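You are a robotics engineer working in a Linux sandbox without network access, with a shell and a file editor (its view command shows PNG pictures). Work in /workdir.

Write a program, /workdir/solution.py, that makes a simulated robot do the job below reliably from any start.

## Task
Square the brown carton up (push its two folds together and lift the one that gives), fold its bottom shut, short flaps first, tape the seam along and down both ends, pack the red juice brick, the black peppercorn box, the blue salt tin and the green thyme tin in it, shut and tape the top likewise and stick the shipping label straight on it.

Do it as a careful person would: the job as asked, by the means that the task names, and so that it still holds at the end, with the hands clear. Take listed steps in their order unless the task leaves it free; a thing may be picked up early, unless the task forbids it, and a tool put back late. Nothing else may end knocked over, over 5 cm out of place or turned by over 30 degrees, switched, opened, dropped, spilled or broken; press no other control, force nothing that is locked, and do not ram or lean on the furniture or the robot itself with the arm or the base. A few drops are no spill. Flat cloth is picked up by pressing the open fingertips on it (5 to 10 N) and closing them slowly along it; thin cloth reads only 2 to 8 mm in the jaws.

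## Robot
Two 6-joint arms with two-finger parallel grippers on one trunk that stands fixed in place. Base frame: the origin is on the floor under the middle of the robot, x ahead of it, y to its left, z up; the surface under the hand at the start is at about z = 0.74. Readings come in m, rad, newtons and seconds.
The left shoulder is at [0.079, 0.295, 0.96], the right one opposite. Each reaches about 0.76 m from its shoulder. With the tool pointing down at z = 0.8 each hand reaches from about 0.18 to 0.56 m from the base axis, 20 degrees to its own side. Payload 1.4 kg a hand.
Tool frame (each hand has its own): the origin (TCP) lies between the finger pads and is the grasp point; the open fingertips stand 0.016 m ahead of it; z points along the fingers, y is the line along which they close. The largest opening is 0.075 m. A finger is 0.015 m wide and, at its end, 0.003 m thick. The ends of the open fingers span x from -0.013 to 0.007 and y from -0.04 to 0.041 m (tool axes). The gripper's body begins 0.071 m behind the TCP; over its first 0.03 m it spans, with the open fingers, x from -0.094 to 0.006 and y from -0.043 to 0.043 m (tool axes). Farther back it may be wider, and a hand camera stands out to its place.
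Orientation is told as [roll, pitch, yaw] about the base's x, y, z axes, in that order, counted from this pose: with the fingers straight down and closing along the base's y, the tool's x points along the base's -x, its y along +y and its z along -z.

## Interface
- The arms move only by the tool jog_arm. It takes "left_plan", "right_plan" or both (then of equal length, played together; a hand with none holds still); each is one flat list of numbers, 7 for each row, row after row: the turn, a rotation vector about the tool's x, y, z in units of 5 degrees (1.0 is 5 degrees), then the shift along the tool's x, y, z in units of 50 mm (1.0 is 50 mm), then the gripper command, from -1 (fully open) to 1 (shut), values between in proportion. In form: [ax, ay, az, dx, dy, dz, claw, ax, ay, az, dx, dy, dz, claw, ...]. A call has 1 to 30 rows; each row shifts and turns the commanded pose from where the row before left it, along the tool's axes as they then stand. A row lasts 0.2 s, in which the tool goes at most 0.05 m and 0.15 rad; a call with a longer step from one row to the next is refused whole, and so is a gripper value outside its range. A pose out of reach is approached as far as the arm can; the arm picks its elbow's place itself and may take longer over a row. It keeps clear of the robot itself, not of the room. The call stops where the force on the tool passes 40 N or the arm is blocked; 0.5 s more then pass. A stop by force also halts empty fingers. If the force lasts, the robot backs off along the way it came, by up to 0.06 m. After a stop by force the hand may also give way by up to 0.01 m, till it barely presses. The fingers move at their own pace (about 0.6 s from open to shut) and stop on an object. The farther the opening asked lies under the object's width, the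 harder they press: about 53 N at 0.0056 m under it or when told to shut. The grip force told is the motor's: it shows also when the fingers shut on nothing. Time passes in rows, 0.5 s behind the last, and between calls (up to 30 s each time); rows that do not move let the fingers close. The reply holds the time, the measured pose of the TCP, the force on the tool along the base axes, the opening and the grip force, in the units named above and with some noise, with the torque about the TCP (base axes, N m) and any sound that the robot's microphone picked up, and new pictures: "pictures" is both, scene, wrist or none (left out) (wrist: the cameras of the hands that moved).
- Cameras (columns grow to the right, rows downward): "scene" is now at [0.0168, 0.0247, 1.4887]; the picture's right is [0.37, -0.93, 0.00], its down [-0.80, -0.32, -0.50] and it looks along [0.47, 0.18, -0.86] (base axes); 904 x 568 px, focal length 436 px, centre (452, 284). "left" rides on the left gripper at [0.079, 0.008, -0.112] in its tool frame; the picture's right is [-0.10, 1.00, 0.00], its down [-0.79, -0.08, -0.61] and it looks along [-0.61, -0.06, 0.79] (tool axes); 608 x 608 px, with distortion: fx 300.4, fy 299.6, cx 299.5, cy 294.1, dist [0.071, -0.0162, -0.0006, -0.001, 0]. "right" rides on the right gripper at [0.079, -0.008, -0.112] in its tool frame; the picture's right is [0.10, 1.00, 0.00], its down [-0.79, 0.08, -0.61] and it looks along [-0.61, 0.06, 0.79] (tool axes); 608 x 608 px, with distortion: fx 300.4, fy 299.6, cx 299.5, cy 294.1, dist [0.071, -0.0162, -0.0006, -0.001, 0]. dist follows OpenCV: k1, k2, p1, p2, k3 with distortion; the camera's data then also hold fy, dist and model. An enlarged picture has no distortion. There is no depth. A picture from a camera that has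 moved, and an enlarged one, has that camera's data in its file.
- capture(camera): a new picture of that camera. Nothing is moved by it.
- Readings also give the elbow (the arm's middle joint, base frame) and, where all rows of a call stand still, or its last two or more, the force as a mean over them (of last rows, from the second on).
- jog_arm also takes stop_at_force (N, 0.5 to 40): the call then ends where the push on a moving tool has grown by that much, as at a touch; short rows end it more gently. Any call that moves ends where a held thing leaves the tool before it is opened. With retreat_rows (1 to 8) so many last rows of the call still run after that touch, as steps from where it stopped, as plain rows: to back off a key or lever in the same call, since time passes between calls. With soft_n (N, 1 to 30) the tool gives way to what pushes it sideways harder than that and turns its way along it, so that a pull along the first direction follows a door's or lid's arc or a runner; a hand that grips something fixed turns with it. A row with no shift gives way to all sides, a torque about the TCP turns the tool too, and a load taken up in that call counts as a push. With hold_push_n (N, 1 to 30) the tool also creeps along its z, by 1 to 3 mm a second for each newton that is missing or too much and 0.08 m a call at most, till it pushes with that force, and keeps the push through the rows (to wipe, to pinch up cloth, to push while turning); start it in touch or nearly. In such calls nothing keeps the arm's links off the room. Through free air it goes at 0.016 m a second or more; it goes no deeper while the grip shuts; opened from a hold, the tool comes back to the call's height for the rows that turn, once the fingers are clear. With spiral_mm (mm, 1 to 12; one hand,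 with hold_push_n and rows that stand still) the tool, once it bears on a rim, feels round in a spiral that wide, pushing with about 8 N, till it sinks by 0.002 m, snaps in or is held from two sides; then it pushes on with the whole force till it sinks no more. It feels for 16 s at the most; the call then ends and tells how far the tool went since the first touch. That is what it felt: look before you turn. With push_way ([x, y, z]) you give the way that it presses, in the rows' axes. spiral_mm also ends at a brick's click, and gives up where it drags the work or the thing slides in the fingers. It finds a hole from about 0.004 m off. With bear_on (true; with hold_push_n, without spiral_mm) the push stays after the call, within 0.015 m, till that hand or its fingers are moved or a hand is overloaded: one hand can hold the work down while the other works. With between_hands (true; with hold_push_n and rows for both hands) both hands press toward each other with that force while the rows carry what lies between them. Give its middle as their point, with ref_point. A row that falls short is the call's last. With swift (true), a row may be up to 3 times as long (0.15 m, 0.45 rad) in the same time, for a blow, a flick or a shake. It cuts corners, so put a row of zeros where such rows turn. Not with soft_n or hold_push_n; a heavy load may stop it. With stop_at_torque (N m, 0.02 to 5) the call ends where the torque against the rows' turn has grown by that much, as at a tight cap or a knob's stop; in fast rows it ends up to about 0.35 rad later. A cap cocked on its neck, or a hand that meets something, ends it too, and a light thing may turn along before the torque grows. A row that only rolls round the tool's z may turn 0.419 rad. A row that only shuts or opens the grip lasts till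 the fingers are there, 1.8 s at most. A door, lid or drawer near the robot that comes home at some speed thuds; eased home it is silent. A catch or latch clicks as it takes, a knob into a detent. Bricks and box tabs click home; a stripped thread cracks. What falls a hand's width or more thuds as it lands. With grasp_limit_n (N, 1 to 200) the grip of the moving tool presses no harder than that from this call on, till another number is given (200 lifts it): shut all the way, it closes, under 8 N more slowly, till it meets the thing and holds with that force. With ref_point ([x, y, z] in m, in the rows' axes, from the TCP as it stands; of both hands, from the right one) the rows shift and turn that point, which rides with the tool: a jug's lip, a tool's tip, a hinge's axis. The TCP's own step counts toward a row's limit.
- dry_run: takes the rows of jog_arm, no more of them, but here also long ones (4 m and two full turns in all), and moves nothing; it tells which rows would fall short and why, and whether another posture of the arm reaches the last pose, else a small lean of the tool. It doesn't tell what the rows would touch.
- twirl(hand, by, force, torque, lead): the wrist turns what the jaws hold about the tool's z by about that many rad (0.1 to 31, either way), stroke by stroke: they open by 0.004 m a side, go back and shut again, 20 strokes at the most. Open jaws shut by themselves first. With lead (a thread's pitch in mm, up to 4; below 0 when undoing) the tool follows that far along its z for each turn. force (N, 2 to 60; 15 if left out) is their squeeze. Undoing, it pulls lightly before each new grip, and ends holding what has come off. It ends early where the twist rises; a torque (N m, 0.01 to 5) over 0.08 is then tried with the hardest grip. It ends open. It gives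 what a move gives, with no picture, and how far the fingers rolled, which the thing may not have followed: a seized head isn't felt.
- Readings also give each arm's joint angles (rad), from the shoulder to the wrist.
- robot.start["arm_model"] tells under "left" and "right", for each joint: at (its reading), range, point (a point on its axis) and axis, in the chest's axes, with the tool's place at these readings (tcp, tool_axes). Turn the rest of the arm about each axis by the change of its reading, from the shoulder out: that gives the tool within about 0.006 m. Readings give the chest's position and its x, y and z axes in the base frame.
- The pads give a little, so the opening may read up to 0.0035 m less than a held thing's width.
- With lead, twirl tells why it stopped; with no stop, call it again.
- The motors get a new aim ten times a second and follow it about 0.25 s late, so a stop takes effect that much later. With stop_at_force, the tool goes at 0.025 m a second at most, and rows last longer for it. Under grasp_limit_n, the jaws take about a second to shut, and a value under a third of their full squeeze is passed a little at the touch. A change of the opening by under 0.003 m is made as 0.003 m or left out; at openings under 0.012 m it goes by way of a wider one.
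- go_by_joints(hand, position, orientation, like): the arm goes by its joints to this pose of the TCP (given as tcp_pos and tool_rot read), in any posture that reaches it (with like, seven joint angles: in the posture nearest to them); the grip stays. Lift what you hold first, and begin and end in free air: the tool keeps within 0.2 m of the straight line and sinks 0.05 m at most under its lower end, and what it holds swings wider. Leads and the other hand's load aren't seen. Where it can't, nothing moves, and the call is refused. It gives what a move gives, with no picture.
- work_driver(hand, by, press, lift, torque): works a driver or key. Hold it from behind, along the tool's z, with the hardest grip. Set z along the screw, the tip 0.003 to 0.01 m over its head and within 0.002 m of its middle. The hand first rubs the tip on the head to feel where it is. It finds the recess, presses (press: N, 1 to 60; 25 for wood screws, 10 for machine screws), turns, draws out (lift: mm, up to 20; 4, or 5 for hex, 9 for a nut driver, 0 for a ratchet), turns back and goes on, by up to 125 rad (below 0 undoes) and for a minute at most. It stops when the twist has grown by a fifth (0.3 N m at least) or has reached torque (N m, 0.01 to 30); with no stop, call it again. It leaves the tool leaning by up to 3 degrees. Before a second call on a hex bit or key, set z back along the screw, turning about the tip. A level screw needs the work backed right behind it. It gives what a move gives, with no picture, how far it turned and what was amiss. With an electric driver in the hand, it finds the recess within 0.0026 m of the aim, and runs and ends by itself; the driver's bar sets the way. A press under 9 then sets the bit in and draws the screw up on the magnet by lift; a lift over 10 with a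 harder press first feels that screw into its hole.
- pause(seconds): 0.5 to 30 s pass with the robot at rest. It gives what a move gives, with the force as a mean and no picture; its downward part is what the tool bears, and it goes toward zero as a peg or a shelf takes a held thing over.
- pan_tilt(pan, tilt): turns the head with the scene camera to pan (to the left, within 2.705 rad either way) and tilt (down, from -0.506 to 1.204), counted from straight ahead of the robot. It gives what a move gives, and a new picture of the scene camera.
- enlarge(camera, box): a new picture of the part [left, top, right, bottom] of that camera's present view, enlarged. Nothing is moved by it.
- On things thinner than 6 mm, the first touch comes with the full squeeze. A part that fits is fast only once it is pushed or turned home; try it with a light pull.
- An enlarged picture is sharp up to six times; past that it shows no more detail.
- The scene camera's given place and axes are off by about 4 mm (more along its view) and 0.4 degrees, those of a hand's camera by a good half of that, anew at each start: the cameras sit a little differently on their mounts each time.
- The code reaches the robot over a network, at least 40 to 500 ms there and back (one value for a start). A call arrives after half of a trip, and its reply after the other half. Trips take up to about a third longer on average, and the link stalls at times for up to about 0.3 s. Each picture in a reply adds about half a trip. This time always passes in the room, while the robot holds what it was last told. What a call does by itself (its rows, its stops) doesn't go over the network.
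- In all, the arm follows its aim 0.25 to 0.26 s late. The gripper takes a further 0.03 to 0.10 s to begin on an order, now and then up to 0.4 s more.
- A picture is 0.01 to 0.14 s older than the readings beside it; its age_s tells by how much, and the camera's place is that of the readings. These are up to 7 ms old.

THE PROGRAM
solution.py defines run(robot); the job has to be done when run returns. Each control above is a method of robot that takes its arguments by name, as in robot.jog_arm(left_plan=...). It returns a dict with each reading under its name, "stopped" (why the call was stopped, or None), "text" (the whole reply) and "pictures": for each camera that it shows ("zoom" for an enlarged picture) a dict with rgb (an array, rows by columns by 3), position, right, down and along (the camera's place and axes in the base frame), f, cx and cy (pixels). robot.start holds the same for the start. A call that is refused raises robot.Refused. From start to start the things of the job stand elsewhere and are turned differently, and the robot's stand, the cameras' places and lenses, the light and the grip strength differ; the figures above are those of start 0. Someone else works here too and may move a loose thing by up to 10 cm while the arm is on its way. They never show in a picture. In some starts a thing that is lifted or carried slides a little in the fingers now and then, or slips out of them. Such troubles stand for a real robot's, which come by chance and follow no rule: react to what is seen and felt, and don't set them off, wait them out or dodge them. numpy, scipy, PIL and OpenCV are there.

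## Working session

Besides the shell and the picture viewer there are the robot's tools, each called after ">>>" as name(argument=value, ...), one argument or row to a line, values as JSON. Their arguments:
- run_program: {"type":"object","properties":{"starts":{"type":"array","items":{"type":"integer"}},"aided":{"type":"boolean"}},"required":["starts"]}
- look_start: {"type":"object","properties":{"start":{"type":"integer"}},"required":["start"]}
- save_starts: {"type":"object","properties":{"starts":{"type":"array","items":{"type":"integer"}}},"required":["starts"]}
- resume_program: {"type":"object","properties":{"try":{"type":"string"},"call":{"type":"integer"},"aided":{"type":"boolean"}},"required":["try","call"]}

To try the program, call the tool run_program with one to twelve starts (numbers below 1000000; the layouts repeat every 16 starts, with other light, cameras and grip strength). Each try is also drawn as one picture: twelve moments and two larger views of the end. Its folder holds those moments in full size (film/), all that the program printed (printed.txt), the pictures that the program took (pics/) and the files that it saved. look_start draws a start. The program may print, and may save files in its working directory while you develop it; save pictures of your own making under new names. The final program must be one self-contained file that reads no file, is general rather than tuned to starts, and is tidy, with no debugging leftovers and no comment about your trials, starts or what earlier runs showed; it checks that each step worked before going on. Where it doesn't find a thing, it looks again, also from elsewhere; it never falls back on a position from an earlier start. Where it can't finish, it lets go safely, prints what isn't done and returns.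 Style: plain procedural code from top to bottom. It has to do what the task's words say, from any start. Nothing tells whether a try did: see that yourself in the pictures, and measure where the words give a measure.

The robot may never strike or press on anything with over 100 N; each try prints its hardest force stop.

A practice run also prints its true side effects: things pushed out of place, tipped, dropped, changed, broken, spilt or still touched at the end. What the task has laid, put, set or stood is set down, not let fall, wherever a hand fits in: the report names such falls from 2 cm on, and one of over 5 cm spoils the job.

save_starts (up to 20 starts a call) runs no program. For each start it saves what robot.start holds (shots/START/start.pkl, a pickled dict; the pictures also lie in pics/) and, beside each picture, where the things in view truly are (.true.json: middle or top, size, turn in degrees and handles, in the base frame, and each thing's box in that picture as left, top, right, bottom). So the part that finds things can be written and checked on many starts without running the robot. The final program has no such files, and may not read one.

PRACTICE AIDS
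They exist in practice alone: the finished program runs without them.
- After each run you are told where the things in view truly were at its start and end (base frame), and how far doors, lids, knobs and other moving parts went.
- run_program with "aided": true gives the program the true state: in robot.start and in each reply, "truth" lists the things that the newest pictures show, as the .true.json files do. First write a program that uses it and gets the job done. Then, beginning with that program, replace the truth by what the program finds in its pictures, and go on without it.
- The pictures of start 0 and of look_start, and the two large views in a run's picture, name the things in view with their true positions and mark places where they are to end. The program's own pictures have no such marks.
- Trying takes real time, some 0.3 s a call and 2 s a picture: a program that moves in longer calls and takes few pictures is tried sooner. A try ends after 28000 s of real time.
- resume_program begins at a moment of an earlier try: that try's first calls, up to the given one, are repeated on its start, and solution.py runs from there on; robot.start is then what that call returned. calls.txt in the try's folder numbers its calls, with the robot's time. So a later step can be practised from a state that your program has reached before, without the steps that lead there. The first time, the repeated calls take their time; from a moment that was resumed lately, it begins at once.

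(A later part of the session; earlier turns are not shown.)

View /workdir/v/a.png

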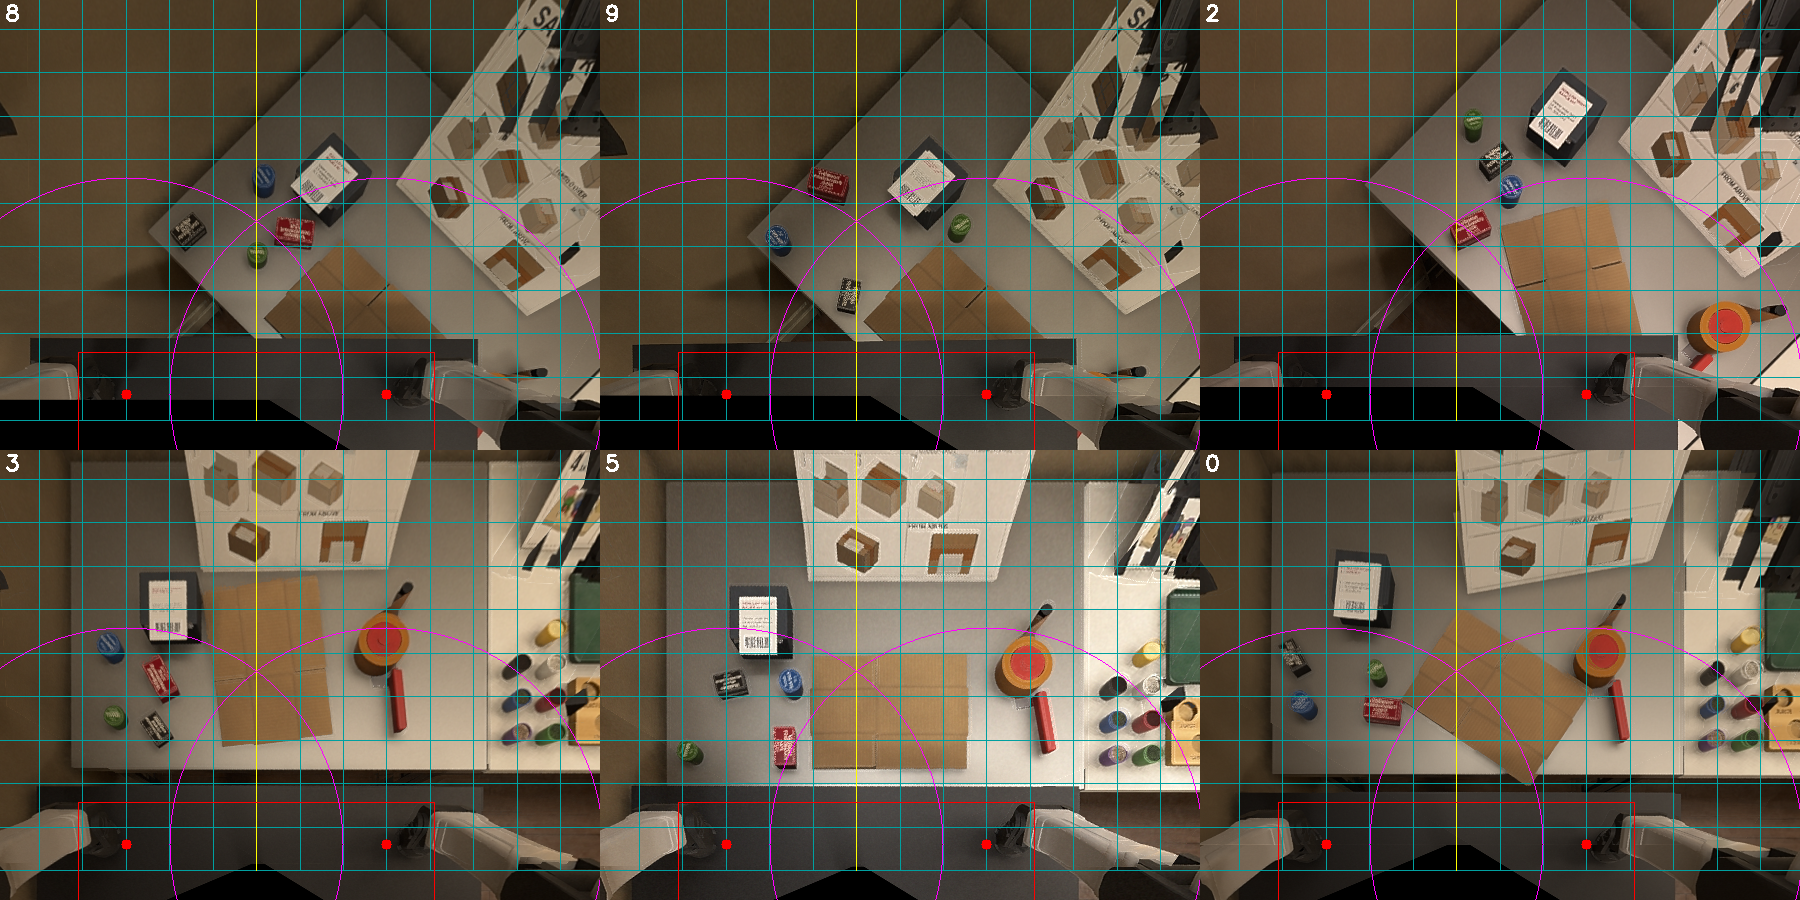

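```bash
cd /workdir; ls; cat lib1.py
```

```text
body.py
dv.py
kin.py
l.sh
last.sh
lib0.py
lib1.py
log.txt
marks.pkl
mk.py
mock.py
mont.py
pics
runs
shots
solution.py
start0
t1.py
t2.py
t3.py
tab.py
v
x1.py
x2.py
x3.py
import numpy as np, cv2, itertools, pickle
from scipy.spatial.transform import Rotation
np.set_printoptions(suppress=True, precision=4, linewidth=200)
HANDS = ('left', 'right')
OTHER = {'left': 'right', 'right': 'left'}
TABLE = 0.74
D = np.pi / 180
S = {}
class Failed(Exception): pass
def V(*a): return np.array(a, float)
X, Y, Z = np.eye(3)
DOWN = np.diag([-1., 1., -1.])
def norm(v): return np.linalg.norm(v, axis=-1)
def unit(v): return np.asarray(v, float) / norm(v)[..., None]
def expm(w): return cv2.Rodrigues(np.asarray(w, float))[0]
def logm(R): return Rotation.from_matrix(R).as_rotvec()
def rx(a): return expm(X * a)
def ry(a): return expm(Y * a)
def rz(a): return expm(Z * a)
def wrap(a): return (a + np.pi) % (2 * np.pi) - np.pi
def heading(v): return np.arctan2(v[1], v[0])
def level(a): return V(np.cos(a), np.sin(a), 0)
def axes(z, x):
    z = unit(z); x = unit(np.asarray(x, float) - np.dot(x, z) * z)
    return np.column_stack([x, np.cross(z, x), z])
def frame(R, p):
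    T = np.eye(4); T[:3, :3] = R; T[:3, 3] = p
    return T
def inv(T): return frame(T[:3, :3].T, -T[:3, :3].T @ T[:3, 3])
def at(T, *p): return np.asarray(p[0] if len(p) == 1 else p, float) @ T[:3, :3].T + T[:3, 3]
def shifted(T, d): return frame(T[:3, :3], T[:3, 3] + d)
def between(a, b, t): return frame(a[:3, :3] @ expm(logm(a[:3, :3].T @ b[:3, :3]) * t), a[:3, 3] + (b[:3, 3] - a[:3, 3]) * t)
# ---- the arms; a pose is the frame of the fingertips
BASE = {'left': V(0.06, 0.3, 0.96), 'right': V(0.06, -0.3, 0.96)}
UPPER, FORE, FORE_BEND, LINK = 0.264, np.hypot(0.245, 0.06), np.arctan2(0.06, 0.245), 0.074
TCP = V(0, 0, -0.016)
WRIST = V(-0.044, 0, -0.1823)
LOW = V(-2.58, -1.535, 0.035, -1.535, -1.535, -2.059)
HIGH = V(2.58, 2.059, 3.054, 1.535, 1.535, 2.059)
STIFF = V(80, 80, 80, 10, 10, 10)
def dot(a, b): return np.sum(a * b, -1)
def ik(hand, T):
    """Joint angles for poses, and how far (rad) they keep from the arm's limits."""
    T = np.asarray(T); x, z = T[..., :3, 0], T[..., :3, 2]
    w = T[..., :3, 3] + T[..., :3, :3] @ WRIST - BASE[hand]
    turn = np.arctan2(w[..., 1], w[..., 0])
    out = np.stack([np.cos(turn), np.sin(turn), 0 * turn], -1)
    swing = np.arcsin(np.clip(dot(z, np.cross(Z, out)), -1, 1))
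    dip = np.arctan2(-z[..., 2], dot(z, out))
    r, h = dot(w, out) - 0.02 - LINK * np.cos(dip), w[..., 2] + LINK * np.sin(dip)
    d = np.hypot(r, h)
    bend = np.arccos(np.clip((d * d - UPPER ** 2 - FORE ** 2) / (2 * UPPER * FORE), -1, 1))
    shoulder = np.arctan2(r, h) - np.arctan2(FORE * np.sin(bend), UPPER + FORE * np.cos(bend))
    x0 = -np.sin(dip)[..., None] * out - np.cos(dip)[..., None] * Z
    q = np.stack([turn, shoulder, bend + FORE_BEND, wrap(dip + np.pi / 2 - shoulder - bend - FORE_BEND), swing, np.arctan2(dot(np.cross(x0, x), z), dot(x0, x))], -1)
    return q, np.minimum(np.minimum(q - LOW, HIGH - q).min(-1), (UPPER + FORE - d) * 10)
def links(hand, q):
    """Poses for joint angles, and the middles of the balls that cover the arm."""
    q = np.asarray(q, float)[..., None]; c, s = np.cos, np.sin
    out = c(q[..., 0, :]) * X + s(q[..., 0, :]) * Y
    lean = lambda a: s(a) * out + c(a) * Z
    a = q[..., 1, :] + q[..., 2, :]; b = a + q[..., 3, :]
    shoulder = BASE[hand] + 0.02 * out
    elbow = shoulder + UPPER * lean(q[..., 1, :])
    f = elbow + FORE * lean(a - FORE_BEND); w = f + LINK * lean(b)
    z = lean(b) * c(q[..., 4, :]) + np.cross(Z, out) * s(q[..., 4, :]); x0 = lean(b + np.pi / 2)
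    x = x0 * c(q[..., 5, :]) + np.cross(z, x0) * s(q[..., 5, :])
    T = np.zeros(q.shape[:-2] + (4, 4)); T[..., 3, 3] = 1
    T[..., :3, :3] = np.stack([x, np.cross(z, x), z], -1); T[..., :3, 3] = w - T[..., :3, :3] @ WRIST
    balls = [shoulder + (elbow - shoulder) * t for t in (0.5, 0.75, 1)] + [f - t * lean(a) for t in (0.22, 0.16, 0.11, 0.055, 0)] + [w - 0.062 * x0, (w + f) / 2 - 0.03 * x0]
    return T, np.stack(balls, -2)
ARM_RADII = V(0.04, 0.04, 0.048, 0.048, 0.042, 0.038, 0.036, 0.04, 0.042, 0.03)
def fk(hand, q): return links(hand, q)[0]
FINGER = np.array([(0.002, 0.001, -0.003, 0.003), (-0.008, 0.001, -0.003, 0.003), (0.001, 0.002, -0.016, 0.004), (-0.014, 0.002, -0.016, 0.004), (0, 0.003, -0.031, 0.005), (-0.022, 0.003, -0.031, 0.005),
                   (-0.002, 0.007, -0.051, 0.008), (-0.02, 0.007, -0.051, 0.008), (-0.038, 0.007, -0.051, 0.008), (-0.006, 0.014, -0.076, 0.014), (-0.04, 0.014, -0.076, 0.014), (-0.078, 0.012, -0.079, 0.013)])
PALM = np.array([(-0.044, 0, -0.182, 0.033), (-0.044, 0, -0.146, 0.031), (0.085, 0, -0.138, 0.025), (0.055, 0, -0.143, 0.013), (0.033, 0, -0.145, 0.012), (0.01, 0, -0.147, 0.012)]
                + [(x, y, -0.103, 0.017) for x in (-0.078, -0.044, -0.01) for y in (-0.028, 0, 0.028)])
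def hand_balls(width, held=None):
    one = FINGER + V(0, width / 2, 0, 0)
    return np.vstack([np.stack([one, one * V(1, -1, 1, 1)], 1).reshape(-1, 4), PALM] + ([] if held is None else [held]))
def balls(hand, q, width=None):
    T, arm = links(hand, q)
    b = hand_balls(S['width'][hand] if width is None else width, S['held'][hand])
    return np.concatenate([b[:, :3] @ np.swapaxes(T[..., :3, :3], -1, -2) + T[..., None, :3, 3], arm], -2), np.r_[b[:, 3], ARM_RADII]
def box(T, *size): return T, V(*size) / 2
def box_gap(b, P):
    d = np.abs((P - b[0][:3, 3]) @ b[0][:3, :3]) - b[1]
    return norm(np.maximum(d, 0)) + np.minimum(d.max(-1), 0)
def gap(hand, q, width=None, touch=(), skip=(), tips=16, other=None):
    """The least room (m) round the arm. The fingertips may touch the things in touch; those in skip don't count."""
    P, r = balls(hand, q, width); least = np.full(P.shape[:-2], 1.0)
    for name, boxes in S['things'].items():
        if name in skip: continue
        k = tips if name in touch else 0
        for b in boxes: least = np.minimum(least, (box_gap(b, P[..., k:, :]) - r[k:]).min(-1))
    if 'arm' not in skip:
        O, o = balls(OTHER[hand], joints(OTHER[hand]) if other is None else other)
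        d2 = dot(P, P)[..., :, None] + dot(O, O)[..., None, :] - 2 * P @ np.swapaxes(O, -1, -2)
        least = np.minimum(least, (np.sqrt(np.maximum(d2, 0)) - r[:, None] - o).min((-1, -2)) - 0.012)
    n = len(r) - len(ARM_RADII)
    own = norm(P[..., :n, None, :] - np.concatenate([P[..., n:n + 3, :], np.broadcast_to(BASE[hand], P[..., :1, :].shape)], -2)[..., None, :, :]) - r[:n, None] - 0.05
    return np.minimum(least, own.min((-1, -2)))
def jacobian(hand, q, point=V(0, 0, 0)):
    T = fk(hand, q + 1e-4 * np.vstack([np.zeros(6), np.eye(6)]))
    p = T[:, :3, 3] + T[:, :3, :3] @ point
    return np.hstack([p[1:] - p[0], logm(T[1:, :3, :3] @ T[0, :3, :3].T)]).T / 1e-4
def give(hand, q, force, point=V(0, 0, 0)):
    """How far the soft joints yield while the hand pushes with this force."""
    return jacobian(hand, q, point)[:3].T @ force / STIFF
def felt(hand, point=V(0, 0, 0)):
    q = joints(hand)
    return np.linalg.lstsq(jacobian(hand, q, point)[:3].T / STIFF[:, None], S['aim'][hand] - q, rcond=None)[0]
# ---- calls
LOG = []
def P(*a):
    if not LOG: LOG.append(open('log.txt', 'w'))
    print(*a, file=LOG[0], flush=True)
def pose(hand):
    r = S['last']; R = Rotation.from_euler('xyz', r[hand + '_tool_rot']).as_matrix() @ DOWN
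    return frame(R, r[hand + '_tcp_pos'] - R @ TCP)
def tip(hand): return pose(hand)[:3, 3]
def joints(hand): return ik(hand, pose(hand))[0]
def opening(hand): return S['last'][hand + '_opening']
def begin(robot):
    S.update(robot=robot, last=robot.start, n=0, held={h: None for h in HANDS}, rng=np.random.default_rng(0))
    S['aim'] = {h: joints(h) for h in HANDS}
    S['width'] = {h: min(opening(h), 0.075) for h in HANDS}
    S['things'] = {'table': [box(frame(np.eye(3), (0.5, 0, TABLE - 0.1)), 3, 3, 0.2)], 'plate': [box(frame(np.eye(3), (0, 0, 0.87)), 0.314, 0.82, 0.05)],
                   'mast': [box(frame(np.eye(3), (-0.04, 0, 1.25)), 0.08, 0.08, 0.7)]}
def call(name, **kw):
    r = getattr(S['robot'], name)(**kw); S['n'] += 1
    if 'left_tcp_pos' in r: S['last'] = r
    return r
def play(ways, speed=0.24, widths=None, rest=0, **kw):
    """Send the arms' aims through lists of joint angles of equal length."""
    S['width'].update(widths or {})
    ways = {h: np.vstack([S['aim'][h], np.clip(w, LOW + V(0, 0, 0.4, 0, 0, 0) + 0.02, HIGH - 0.02)]) for h, w in ways.items()}
    n = len(next(iter(ways.values()))); fine = np.linspace(0, n - 1, 8 * n - 7)
    along = lambda w, t: np.stack([np.interp(t, np.arange(n), c) for c in w.T], -1)
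    cost = np.full(len(fine) - 1, 1e-6)
    for h, w in ways.items():
        Q = along(w, fine); T = fk(h, Q)
        turn = norm(logm(np.swapaxes(T[:-1, :3, :3], 1, 2) @ T[1:, :3, :3]))
        cost = np.max([cost, norm(np.diff(T[:, :3, 3] + T[:, :3, :3] @ TCP, axis=0)) / 0.2 / speed, turn / min(0.14, speed * 1.2), np.abs(np.diff(Q, axis=0)).max(1) / 0.2], 0)
    total = np.r_[0, np.cumsum(cost)]
    times = np.r_[np.interp(np.linspace(0, total[-1], int(np.ceil(total[-1] * 1.03)) + 1), total, fine), [n - 1] * rest]
    ways = {h: along(w, times) for h, w in ways.items()}
    for i in range(0, len(times) - 1, 30):
        plans = {}
        for h, w in ways.items():
            T = fk(h, w[i:i + 31]) @ frame(np.eye(3), TCP); step = np.linalg.inv(T[:-1]) @ T[1:]
            claw = np.full(len(step), np.clip(1 - S['width'][h] / 0.0375, -1, 1))
            plans[h + '_plan'] = np.column_stack([logm(step[:, :3, :3]) / (5 * D), step[:, :3, 3] / 0.05, claw]).ravel().tolist()
        r = call('jog_arm', **plans, **kw)
        for h, w in ways.items(): S['aim'][h] = w[i:i + 31][-1]
        extra = [l for l in r['text'].split('\n') if not l.startswith(('t:', 'left_', 'right_', 'chest', 'head', 'stops so far', 'left joints', 'right joints'))]
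        P('#%d t=%.1f' % (S['n'], r['t']), ' | '.join('%s p=%s F=%s o=%.4f' % (h[0], tip(h), np.round(felt(h), 1), opening(h)) for h in ways), *extra)
        if r['stopped'] or 'out of reach' in r['text']:
            P('!!', r['stopped'])
            for h in ways: S['aim'][h] = joints(h)
            raise Failed(r['stopped'] or 'out of reach')
    return r
def line(hand, poses, start=None, step=0.012):
    """Joint angles along straight lines through the poses."""
    way, a = [], fk(hand, S['aim'][hand]) if start is None else start
    for b in poses:
        n = int(max(norm(b[:3, 3] - a[:3, 3]) / step, norm(logm(a[:3, :3].T @ b[:3, :3])) / 0.08)) + 1
        way += [between(a, b, (k + 1) / n) for k in range(n)]; a = b
    q, m = ik(hand, way)
    if m.min() < 0: P('UNREACHABLE', hand, q[m.argmin()], m.min())
    return q
def go(hand, *poses, speed=0.1, width=None, **kw):
    return play({hand: line(hand, poses)}, speed, None if width is None else {hand: width}, **kw)
def jaws(hand, width, **kw): return play({hand: [S['aim'][hand]]}, widths={hand: width}, **kw)
def push(hand, T, force, speed=0.06, point=V(0, 0, 0), **kw):
    """Aim so that the hand stands at these poses while it pushes with these forces."""
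    q = ik(hand, np.reshape(T, (-1, 4, 4)))[0]; F = np.broadcast_to(force, (len(q), 3))
    return play({hand: [a + give(hand, a, f, point) for a, f in zip(q, F)]}, speed, **kw)
def servo(hand, T, times=2, speed=0.06, limit=15, gain=0.9):
    goal = ik(hand, T)[0]; off = S['aim'][hand] - joints(hand)
    for i in range(times):
        if i: off = off + (S['aim'][hand] - goal - off) + gain * (goal - joints(hand))
        F = norm(np.linalg.lstsq(jacobian(hand, goal)[:3].T / STIFF[:, None], off, rcond=None)[0])
        r = play({hand: [goal + off * min(1, limit / F)]}, speed)
    return r
def route(hand, a, b, room=0.025, **kw):
    """A free way through joint space from a to b; near its ends it may be as tight as they are."""
    ends = gap(hand, np.array([a, b]), **kw); rng = S['rng']
    def free(u, v):
        Q = np.linspace(u, v, int(np.abs(u - v).max() / 0.04) + 2)
        need = np.minimum(room, np.minimum(ends[0] - 0.002 + 0.05 * norm(Q - a), ends[1] - 0.002 + 0.05 * norm(Q - b)))
        return (gap(hand, Q, **kw) >= need).all()
    if free(a, b): return [b]
    trees = [[(a, None)], [(b, None)]]
    def trace(node): return [] if node is None else trace(node[1]) + [node[0]]
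    for k in range(3000):
        one, two = trees[k % 2], trees[1 - k % 2]
        goal = np.clip(a + (b - a) * rng.random() + rng.normal(size=6) * rng.choice([0.2, 0.5, 1.0]) + V(0, -0.2, 0, 0, 0, 0), LOW + V(0.1, 0.8, 0.7, 0.1, 0.3, 0.1), HIGH - V(0.1, 0.1, 0.3, 0.1, 0.3, 0.1))
        near = min(one, key=lambda n: norm(n[0] - goal)); q = near[0] + (goal - near[0]) * min(1, 0.5 / norm(goal - near[0]))
        if not free(near[0], q): continue
        one.append((q, near)); meet = min(two, key=lambda n: norm(n[0] - q))
        if free(q, meet[0]):
            way = trace(one[-1]) + trace(meet)[::-1]; way = way[::-1] if k % 2 else way
            for _ in range(30):
                way = [p for u, v in zip(way, way[1:]) for p in ([u, (u + v) / 2] if len(way) < 6 else [u])] + [b]
                i, j = sorted(rng.choice(len(way), 2, replace=False))
                if j > i + 1 and free(way[i], way[j]): way = way[:i + 1] + way[j:]
            return way[1:]
    raise Failed('no free way for the %s hand' % hand)
def travel(hand, goal, width=None, speed=0.24, **kw):
    q = ik(hand, goal)[0] if np.ndim(goal) == 2 else goal
    wide = max(S['width'][hand], width or 0)
    return play({hand: route(hand, S['aim'][hand], q, width=wide, **kw)}, speed, None if width is None else {hand: width})
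def merit(hand, poses, **kw):
    q, m = ik(hand, np.array(poses))
    jump = np.abs(np.diff(q, axis=0)).max() if len(q) > 1 else 0
    if m.min() < 0 or jump > 1.5: return min(m.min(), -0.01) - 1
    return min(m.min() * 0.1, gap(hand, q, **kw).min())
def choose(hand, make, *ranges, cost=lambda *a: 0, enough=0.02, **kw):
    """The settings for which the poses that make gives have the most room and reach."""
    best = max((min(merit(hand, make(*a), **kw), enough) - cost(*a), a) for a in itertools.product(*ranges))
    P('  chose', hand, best[1], round(merit(hand, make(*best[1]), **kw), 4))
    return best[1]
def aim_axes(lean, toward, camera):
    """Fingers tilted by lean from straight down toward a heading, with the camera on the side of another heading."""
    return expm(level(toward - np.pi / 2) * lean) @ rz(camera + np.pi) @ DOWN
PARK = V(0, -0.35, 1.5, 1.25, 0, 0)
def project(pic, Pt):
    Pt = np.asarray(Pt, float) - pic['position']
    z = Pt @ pic['along']; x = Pt @ pic['right'] / z; y = Pt @ pic['down'] / z
    if 'dist' in pic:
        k1, k2, p1, p2, k3 = pic['dist']; r2 = x * x + y * y; g = 1 + k1 * r2 + k2 * r2 * r2
        x, y = x * g + 2 * p1 * x * y + p2 * (r2 + 2 * x * x), y * g + p1 * (r2 + 2 * y * y) + 2 * p2 * x * y
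    return np.stack([pic['cx'] + pic['f'] * x, pic['cy'] + pic.get('fy', pic['f']) * y], -1)
# ---- practice only
TR = {}
def truth():
    T = {t['name'].replace('brown carton ', ''): t for t in S['last'].get('truth', [])}; TR.update(T)
    return T
def show(tag=''):
    T = truth(); c = T.get('brown carton')
    P('   T', tag, (c['centre'], c['yaw'], c['tilt']) if c else None, ' '.join('%s:%.1f' % (''.join(w[0] for w in n.split()), t['now']) for n, t in sorted(T.items()) if 'now' in t))
def snap(tag=''):
    r = call('capture', camera='scene'); show(tag); return r
def zoom(camera, point, half=100):
    r = call('capture', camera=camera); u = project(r['pictures'][camera], point); h, w = r['pictures'][camera]['rgb'].shape[:2]
    u = np.clip(u, half, (w - half, h - half))
    return call('enlarge', camera=camera, box=[int(u[0] - half), int(u[1] - half), int(u[0] + half), int(u[1] + half)])
def true_frame(name): return frame(rz(TR[name]['yaw'] * D), TR[name]['centre'])
def true_things():
    truth()
    for n, t in TR.items():
        if 'size' in t and 'centre' in t and n not in ('brown carton', 'shipping label'): S['things'][n] = [box(true_frame(n), *t['size'])]
    if 'red tape gun' in TR:
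        G = true_frame('red tape gun')
        S['things']['red tape gun'] = [box(G @ frame(np.eye(3), c), *s) for c, s in (((0.0345, 0.0075, 0), (0.11, 0.11, 0.058)), ((0.12, -0.03, 0), (0.07, 0.065, 0.058)), ((-0.09, -0.017, 0), (0.13, 0.024, 0.034)))]
MARKS = {}
def mark(name):
    MARKS[name] = pickle.dumps(({k: v for k, v in S.items() if k not in ('robot', 'last')}, TR)); P('MARK', name, S['n'])
    pickle.dump(MARKS, open('marks.pkl', 'wb'))
def restore():
    import base64, zlib
    if 'STATE' not in globals(): return None
    s, t = pickle.loads(zlib.decompress(base64.b64decode(STATE[1]))); S.update(s); TR.update(t)
    return STATE[0]
```

```bash
cd /workdir; cat x2.py; cat mk.py
```

```text
def run(robot):
    begin(robot);truth();st=restore()
    if not st:
        call('pan_tilt',pan=0,tilt=1.0);true_things()
        S['C']=frame(rz((TR['brown carton']['yaw']+90)*D),(*TR['brown carton']['centre'][:2],TABLE))
    C=S['C'];A=C[:3,:3];yaw=heading(A[:,0])
    W=lambda R,*p:frame(R,at(C,*p))
    loc=lambda h:P('   ',h,at(inv(C),tip(h)),np.round(A.T@felt(h),1))
    yl=-0.13;lam=48*D;d=V(np.sin(lam),0,-np.cos(lam))
    RL=A@axes(d,Y)
    ql=ik('left',W(RL,-0.1,-0.1,0.005))[0]
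    if not st:
        mk=lambda l,t,c:[W(aim_axes(l*D,yaw+t*D,yaw+c*D),-0.02,-0.09,z) for z in (0.06,0.01)]
        a=choose('right',mk,(0,15,30),range(-90,91,30),range(0,360,30),width=0,touch=['table'],other=ql,cost=lambda l,t,c:l*1e-4,enough=0.03)
        up,dn=mk(*a)
        travel('right',up,0);go('right',shifted(dn,-0.008*Z));push('right',dn,-14*Z);loc('right')
        travel('left',W(RL,-0.155,yl,0.05),0)
        go('left',W(RL,-0.155,yl,-0.008),W(RL,-0.11,yl,-0.008),speed=0.06);loc('left');show()
        push('left',frame(RL,tip('left')),A@V(5,0,0));show('edge');loc('left')
        e=at(inv(C),tip('left'))
        for a in (10,20,30,40,50):
            servo('left',W(RL,e[0]+0.075*(1-np.cos(a*D))+0.005,yl,e[2]+0.075*np.sin(a*D)+0.003));show(a);loc('left');loc('right')
        mark('lifted')
        e=at(inv(C),tip('left'))
        for s in (0.5,1):
            servo('left',W(RL,*(e+(V(e[0]+0.03,-0.07,0.0)-e)*s)));show(s);loc('left')
        push('left',frame(RL,tip('left')),-12*Z);loc('left')
        go('right',shifted(pose('right'),0.05*Z));show('R off');mark('in')
    C=frame(rz((TR['brown carton']['yaw']+90)*D),(*TR['brown carton']['centre'][:2],TABLE));A=C[:3,:3]
    T0=frame(RL,tip('left'));sg=np.sign(RL[2,1])
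    def spread(w):
        push('left',shifted(T0,RL[:,1]*w/2*sg),-15*Z,point=V(0,-w/2*sg,0),widths={'left':w});show(w);loc('left')
    for w in (0.02,0.04,0.06): spread(w)
    C=frame(rz((TR['brown carton']['yaw']+90)*D),(*TR['brown carton']['centre'][:2],TABLE));A=C[:3,:3]
    xb=-0.035
    arc=lambda a,r=0.15:(xb,-0.105-r*np.cos(a*D),r*np.sin(a*D)-0.004)
    mk=lambda l,t,c:[W(aim_axes(l*D,yaw+t*D,yaw+c*D),*p) for p in ((xb,-0.275,0.06),(xb,-0.265,0.025),(xb,-0.235,0.02),arc(30,0.13),arc(60,0.13),arc(90,0.13),arc(120,0.13))]
    a=choose('right',mk,(35,45),range(60,121,15),range(0,360,30),width=0,touch=['table'],cost=lambda l,t,c:-l*np.sin(t*D)*1e-4,enough=0.03)
    RR=mk(*a)[0][:3,:3]
    travel('right',mk(*a)[0]);go('right',*mk(*a)[1:3],speed=0.06);loc('right');show('B')
    r=0.13
    for a in (15,20,25,30,45,60,75,90,100,110,120):
        servo('right',W(RR,*arc(a,r)),limit=14);show(a);loc('right')
        if a==30: spread(0)
    snap()
    go('right',W(RR,*arc(90,r)),W(RR,*arc(60,r+0.03)),W(RR,*arc(30,r+0.03)));show('released')
    call('pause',seconds=10);snap('later');mark('squared')
import sys,pickle,base64,zlib,glob
files=[a for a in sys.argv[1:] if a.endswith('.py')];rest=[a for a in sys.argv[1:] if not a.endswith('.py')]
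src=''.join(open(f).read() for f in files)
if rest:
    d=glob.glob('runs/'+rest[0]+'*')[0];m=pickle.load(open(d+'/marks.pkl','rb'))[rest[1]]
    src+='\nSTATE=%r\n'%((rest[1],base64.b64encode(zlib.compress(m))),);print(d,'call',pickle.loads(m)[0]['n'])
open('solution.py','w').write(src)
```

```bash
cd /workdir; ls v | head -80; ls runs/017_start6 runs/017_start6/pics; cat dv.py; cat l.sh; cat shots/6/pics/000_scene.true.json | head -c 6000
```

```text
a.png
all0.png
all1.png
b.png
runs/017_start6:
calls.txt
film
film.png
log.txt
marks.pkl
pics
printed.txt
solution.py

runs/017_start6/pics:
066_scene.json
066_scene.png
070_scene.json
070_scene.png
import json
exec(open('/workdir/lib0.py').read())
def load(f):
    p=json.load(open(f[:-4]+'.json'))
    p={k:(np.array(v) if isinstance(v,list) else v) for k,v in p.items()}
    p['rgb']=cv2.imread(f)[:,:,::-1].copy(); return p
def ray(pic,uv):
    uv=np.asarray(uv,float)
    x=(uv[...,0]-pic['cx'])/pic['f'];y=(uv[...,1]-pic['cy'])/pic.get('fy',pic['f'])
    if 'dist' in pic:
        xy=cv2.undistortPoints(np.stack([x,y],-1).reshape(-1,1,2),np.eye(3),np.array(pic['dist'],float)).reshape(uv.shape);x,y=xy[...,0],xy[...,1]
    return pic['along']+x[...,None]*pic['right']+y[...,None]*pic['down']
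def onplane(pic,uv,z):
    d=ray(pic,uv);return pic['position']+d*((z-pic['position'][2])/d[...,2])[...,None]
def rect(pic,o,ex,ey,w,h,res,grid=0.02):
    a,b=np.meshgrid((np.arange(w)-w/2)*res,-(np.arange(h)-h/2)*res)
    u=project(pic,o+a[...,None]*ex+b[...,None]*ey).astype(np.float32)
    im=cv2.remap(pic['rgb'],u[...,0],u[...,1],cv2.INTER_CUBIC)
    if grid:
        ov=im.copy()
        for k in range(-30,31):
            c=(0,255,255) if k else (255,255,0)
            cv2.line(ov,(int(w/2+k*grid/res),0),(int(w/2+k*grid/res),h),c,1);cv2.line(ov,(0,int(h/2+k*grid/res)),(w,int(h/2+k*grid/res)),c,1)
        im=cv2.addWeighted(im,.75,ov,.25,0)
    return im
def save(f,im): cv2.imwrite(f,np.ascontiguousarray(im[:,:,::-1]))
R=$(ls -d runs/* | tail -1); echo $R; grep -v '^#[0-9]* t=[0-9.]* .*o=0.0[0-9]* *$' $R/log.txt | tail -${1:-80}; tail -3 $R/printed.txt
{"time_s": 0.0, "things": [{"name": "brown carton", "centre": [0.505, 0.1, 0.742], "size": [0.21, 0.106, 0.004], "yaw": -90.0, "tilt": 0, "foot_top_z": [0.74, 0.743]}, {"name": "red juice brick", "centre": [0.398, 0.269, 0.758], "size": [0.085, 0.048, 0.036], "yaw": 2.0, "tilt": 0, "foot_top_z": [0.74, 0.776], "box": [359, 299, 396, 346]}, {"name": "brown carton inside", "top": [0.458, 0.1, 0.818], "size": [0.198, 0.138], "yaw": -90.0}, {"name": "black peppercorn box", "centre": [0.41, 0.37, 0.755], "size": [0.068, 0.044, 0.03], "yaw": 0.0, "tilt": 0, "foot_top_z": [0.74, 0.77], "box": [317, 292, 349, 327]}, {"name": "blue salt tin", "centre": [0.594, 0.443, 0.76], "size": [0.052, 0.052, 0.04], "yaw": -133.0, "tilt": 0, "foot_top_z": [0.74, 0.78], "box": [329, 223, 350, 244]}, {"name": "green thyme tin", "centre": [0.488, 0.39, 0.759], "size": [0.046, 0.046, 0.038], "yaw": -179.0, "tilt": 0, "foot_top_z": [0.74, 0.778],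 "box": [343, 281, 352, 289]}, {"name": "shipping label", "centre": [0.65, 0.3, 0.815], "size": [0.076, 0.114, 0.0], "yaw": -90.0, "tilt": 0, "foot_top_z": [0.814, 0.816], "box": [376, 194, 423, 235]}, {"name": "brown carton back bottom flap", "centre": [0.414, -0.05, 0.751], "handles": [[0.384, -0.084, 0.751]], "moves": "turns", "axis": [0.0, -1.0, 0.0], "pivot": [0.452, -0.05, 0.751], "now": 0.0, "shut_open": [90.0, 0.0], "box": [479, 332, 588, 382]}, {"name": "brown carton front bottom flap", "centre": [0.414, 0.1, 0.742], "handles": [[0.384, 0.134, 0.742]], "moves": "turns", "axis": [0.0, 1.0, 0.0], "pivot": [0.452, 0.1, 0.742], "now": 0.0, "shut_open": [90.0, 0.0], "box": [407, 331, 507, 366]}, {"name": "brown carton left bottom flap", "centre": [0.418, 0.13, 0.748], "handles": [[0.388, 0.106, 0.749]], "moves": "turns", "axis": [0.0, -1.0, 0.03], "pivot": [0.456, 0.13, 0.748], "now": 0.0, "shut_open": [90.0, 0.0], "box": [407, 309, 483, 355]}, {"name": "brown carton right bottom flap", "centre": [0.418, -0.08, 0.744], "handles": [[0.388, -0.056, 0.744]], "moves": "turns", "axis": [0.0, 1.0, -0.03], "pivot": [0.456, -0.08, 0.744], "now": -0.0, "shut_open": [90.0, 0.0]}, {"name": "brown carton back wall", "centre": [0.505, -0.05, 0.751], "moves": "turns", "axis": [-1.0, 0.0, 0.0], "pivot": [0.505, -0.155, 0.749], "now": 178.0, "shut_open": [90.0, 0.0], "box": [535, 292, 593, 347]}, {"name": "brown carton left wall", "centre": [0.505, 0.13, 0.748], "moves": "turns", "axis": [-1.0, 0.0, 0.0], "pivot": [0.505, 0.055, 0.749], "now": 2.0, "shut_open": [90.0, 0.0], "box": [416, 272, 462, 315]}, {"name": "brown carton back top flap", "centre": [0.596, -0.05, 0.751], "handles": [[0.626, -0.05, 0.751]], "moves": "turns", "axis": [0.0, 1.0, 0.0], "pivot": [0.558, -0.05, 0.751],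 "now": 0.0, "shut_open": [90.0, 0.0], "box": [535, 270, 585, 301]}, {"name": "brown carton left top flap", "centre": [0.592, 0.13, 0.748], "handles": [[0.622, 0.13, 0.748]], "moves": "turns", "axis": [0.0, 1.0, -0.03], "pivot": [0.554, 0.13, 0.748], "now": 0.0, "shut_open": [90.0, 0.0], "box": [431, 248, 484, 278]}, {"name": "brown carton front top flap", "centre": [0.596, 0.1, 0.742], "handles": [[0.626, 0.1, 0.742]], "moves": "turns", "axis": [0.0, -1.0, 0.0], "pivot": [0.558, 0.1, 0.742], "now": 0.0, "shut_open": [90.0, 0.0]}]}
```

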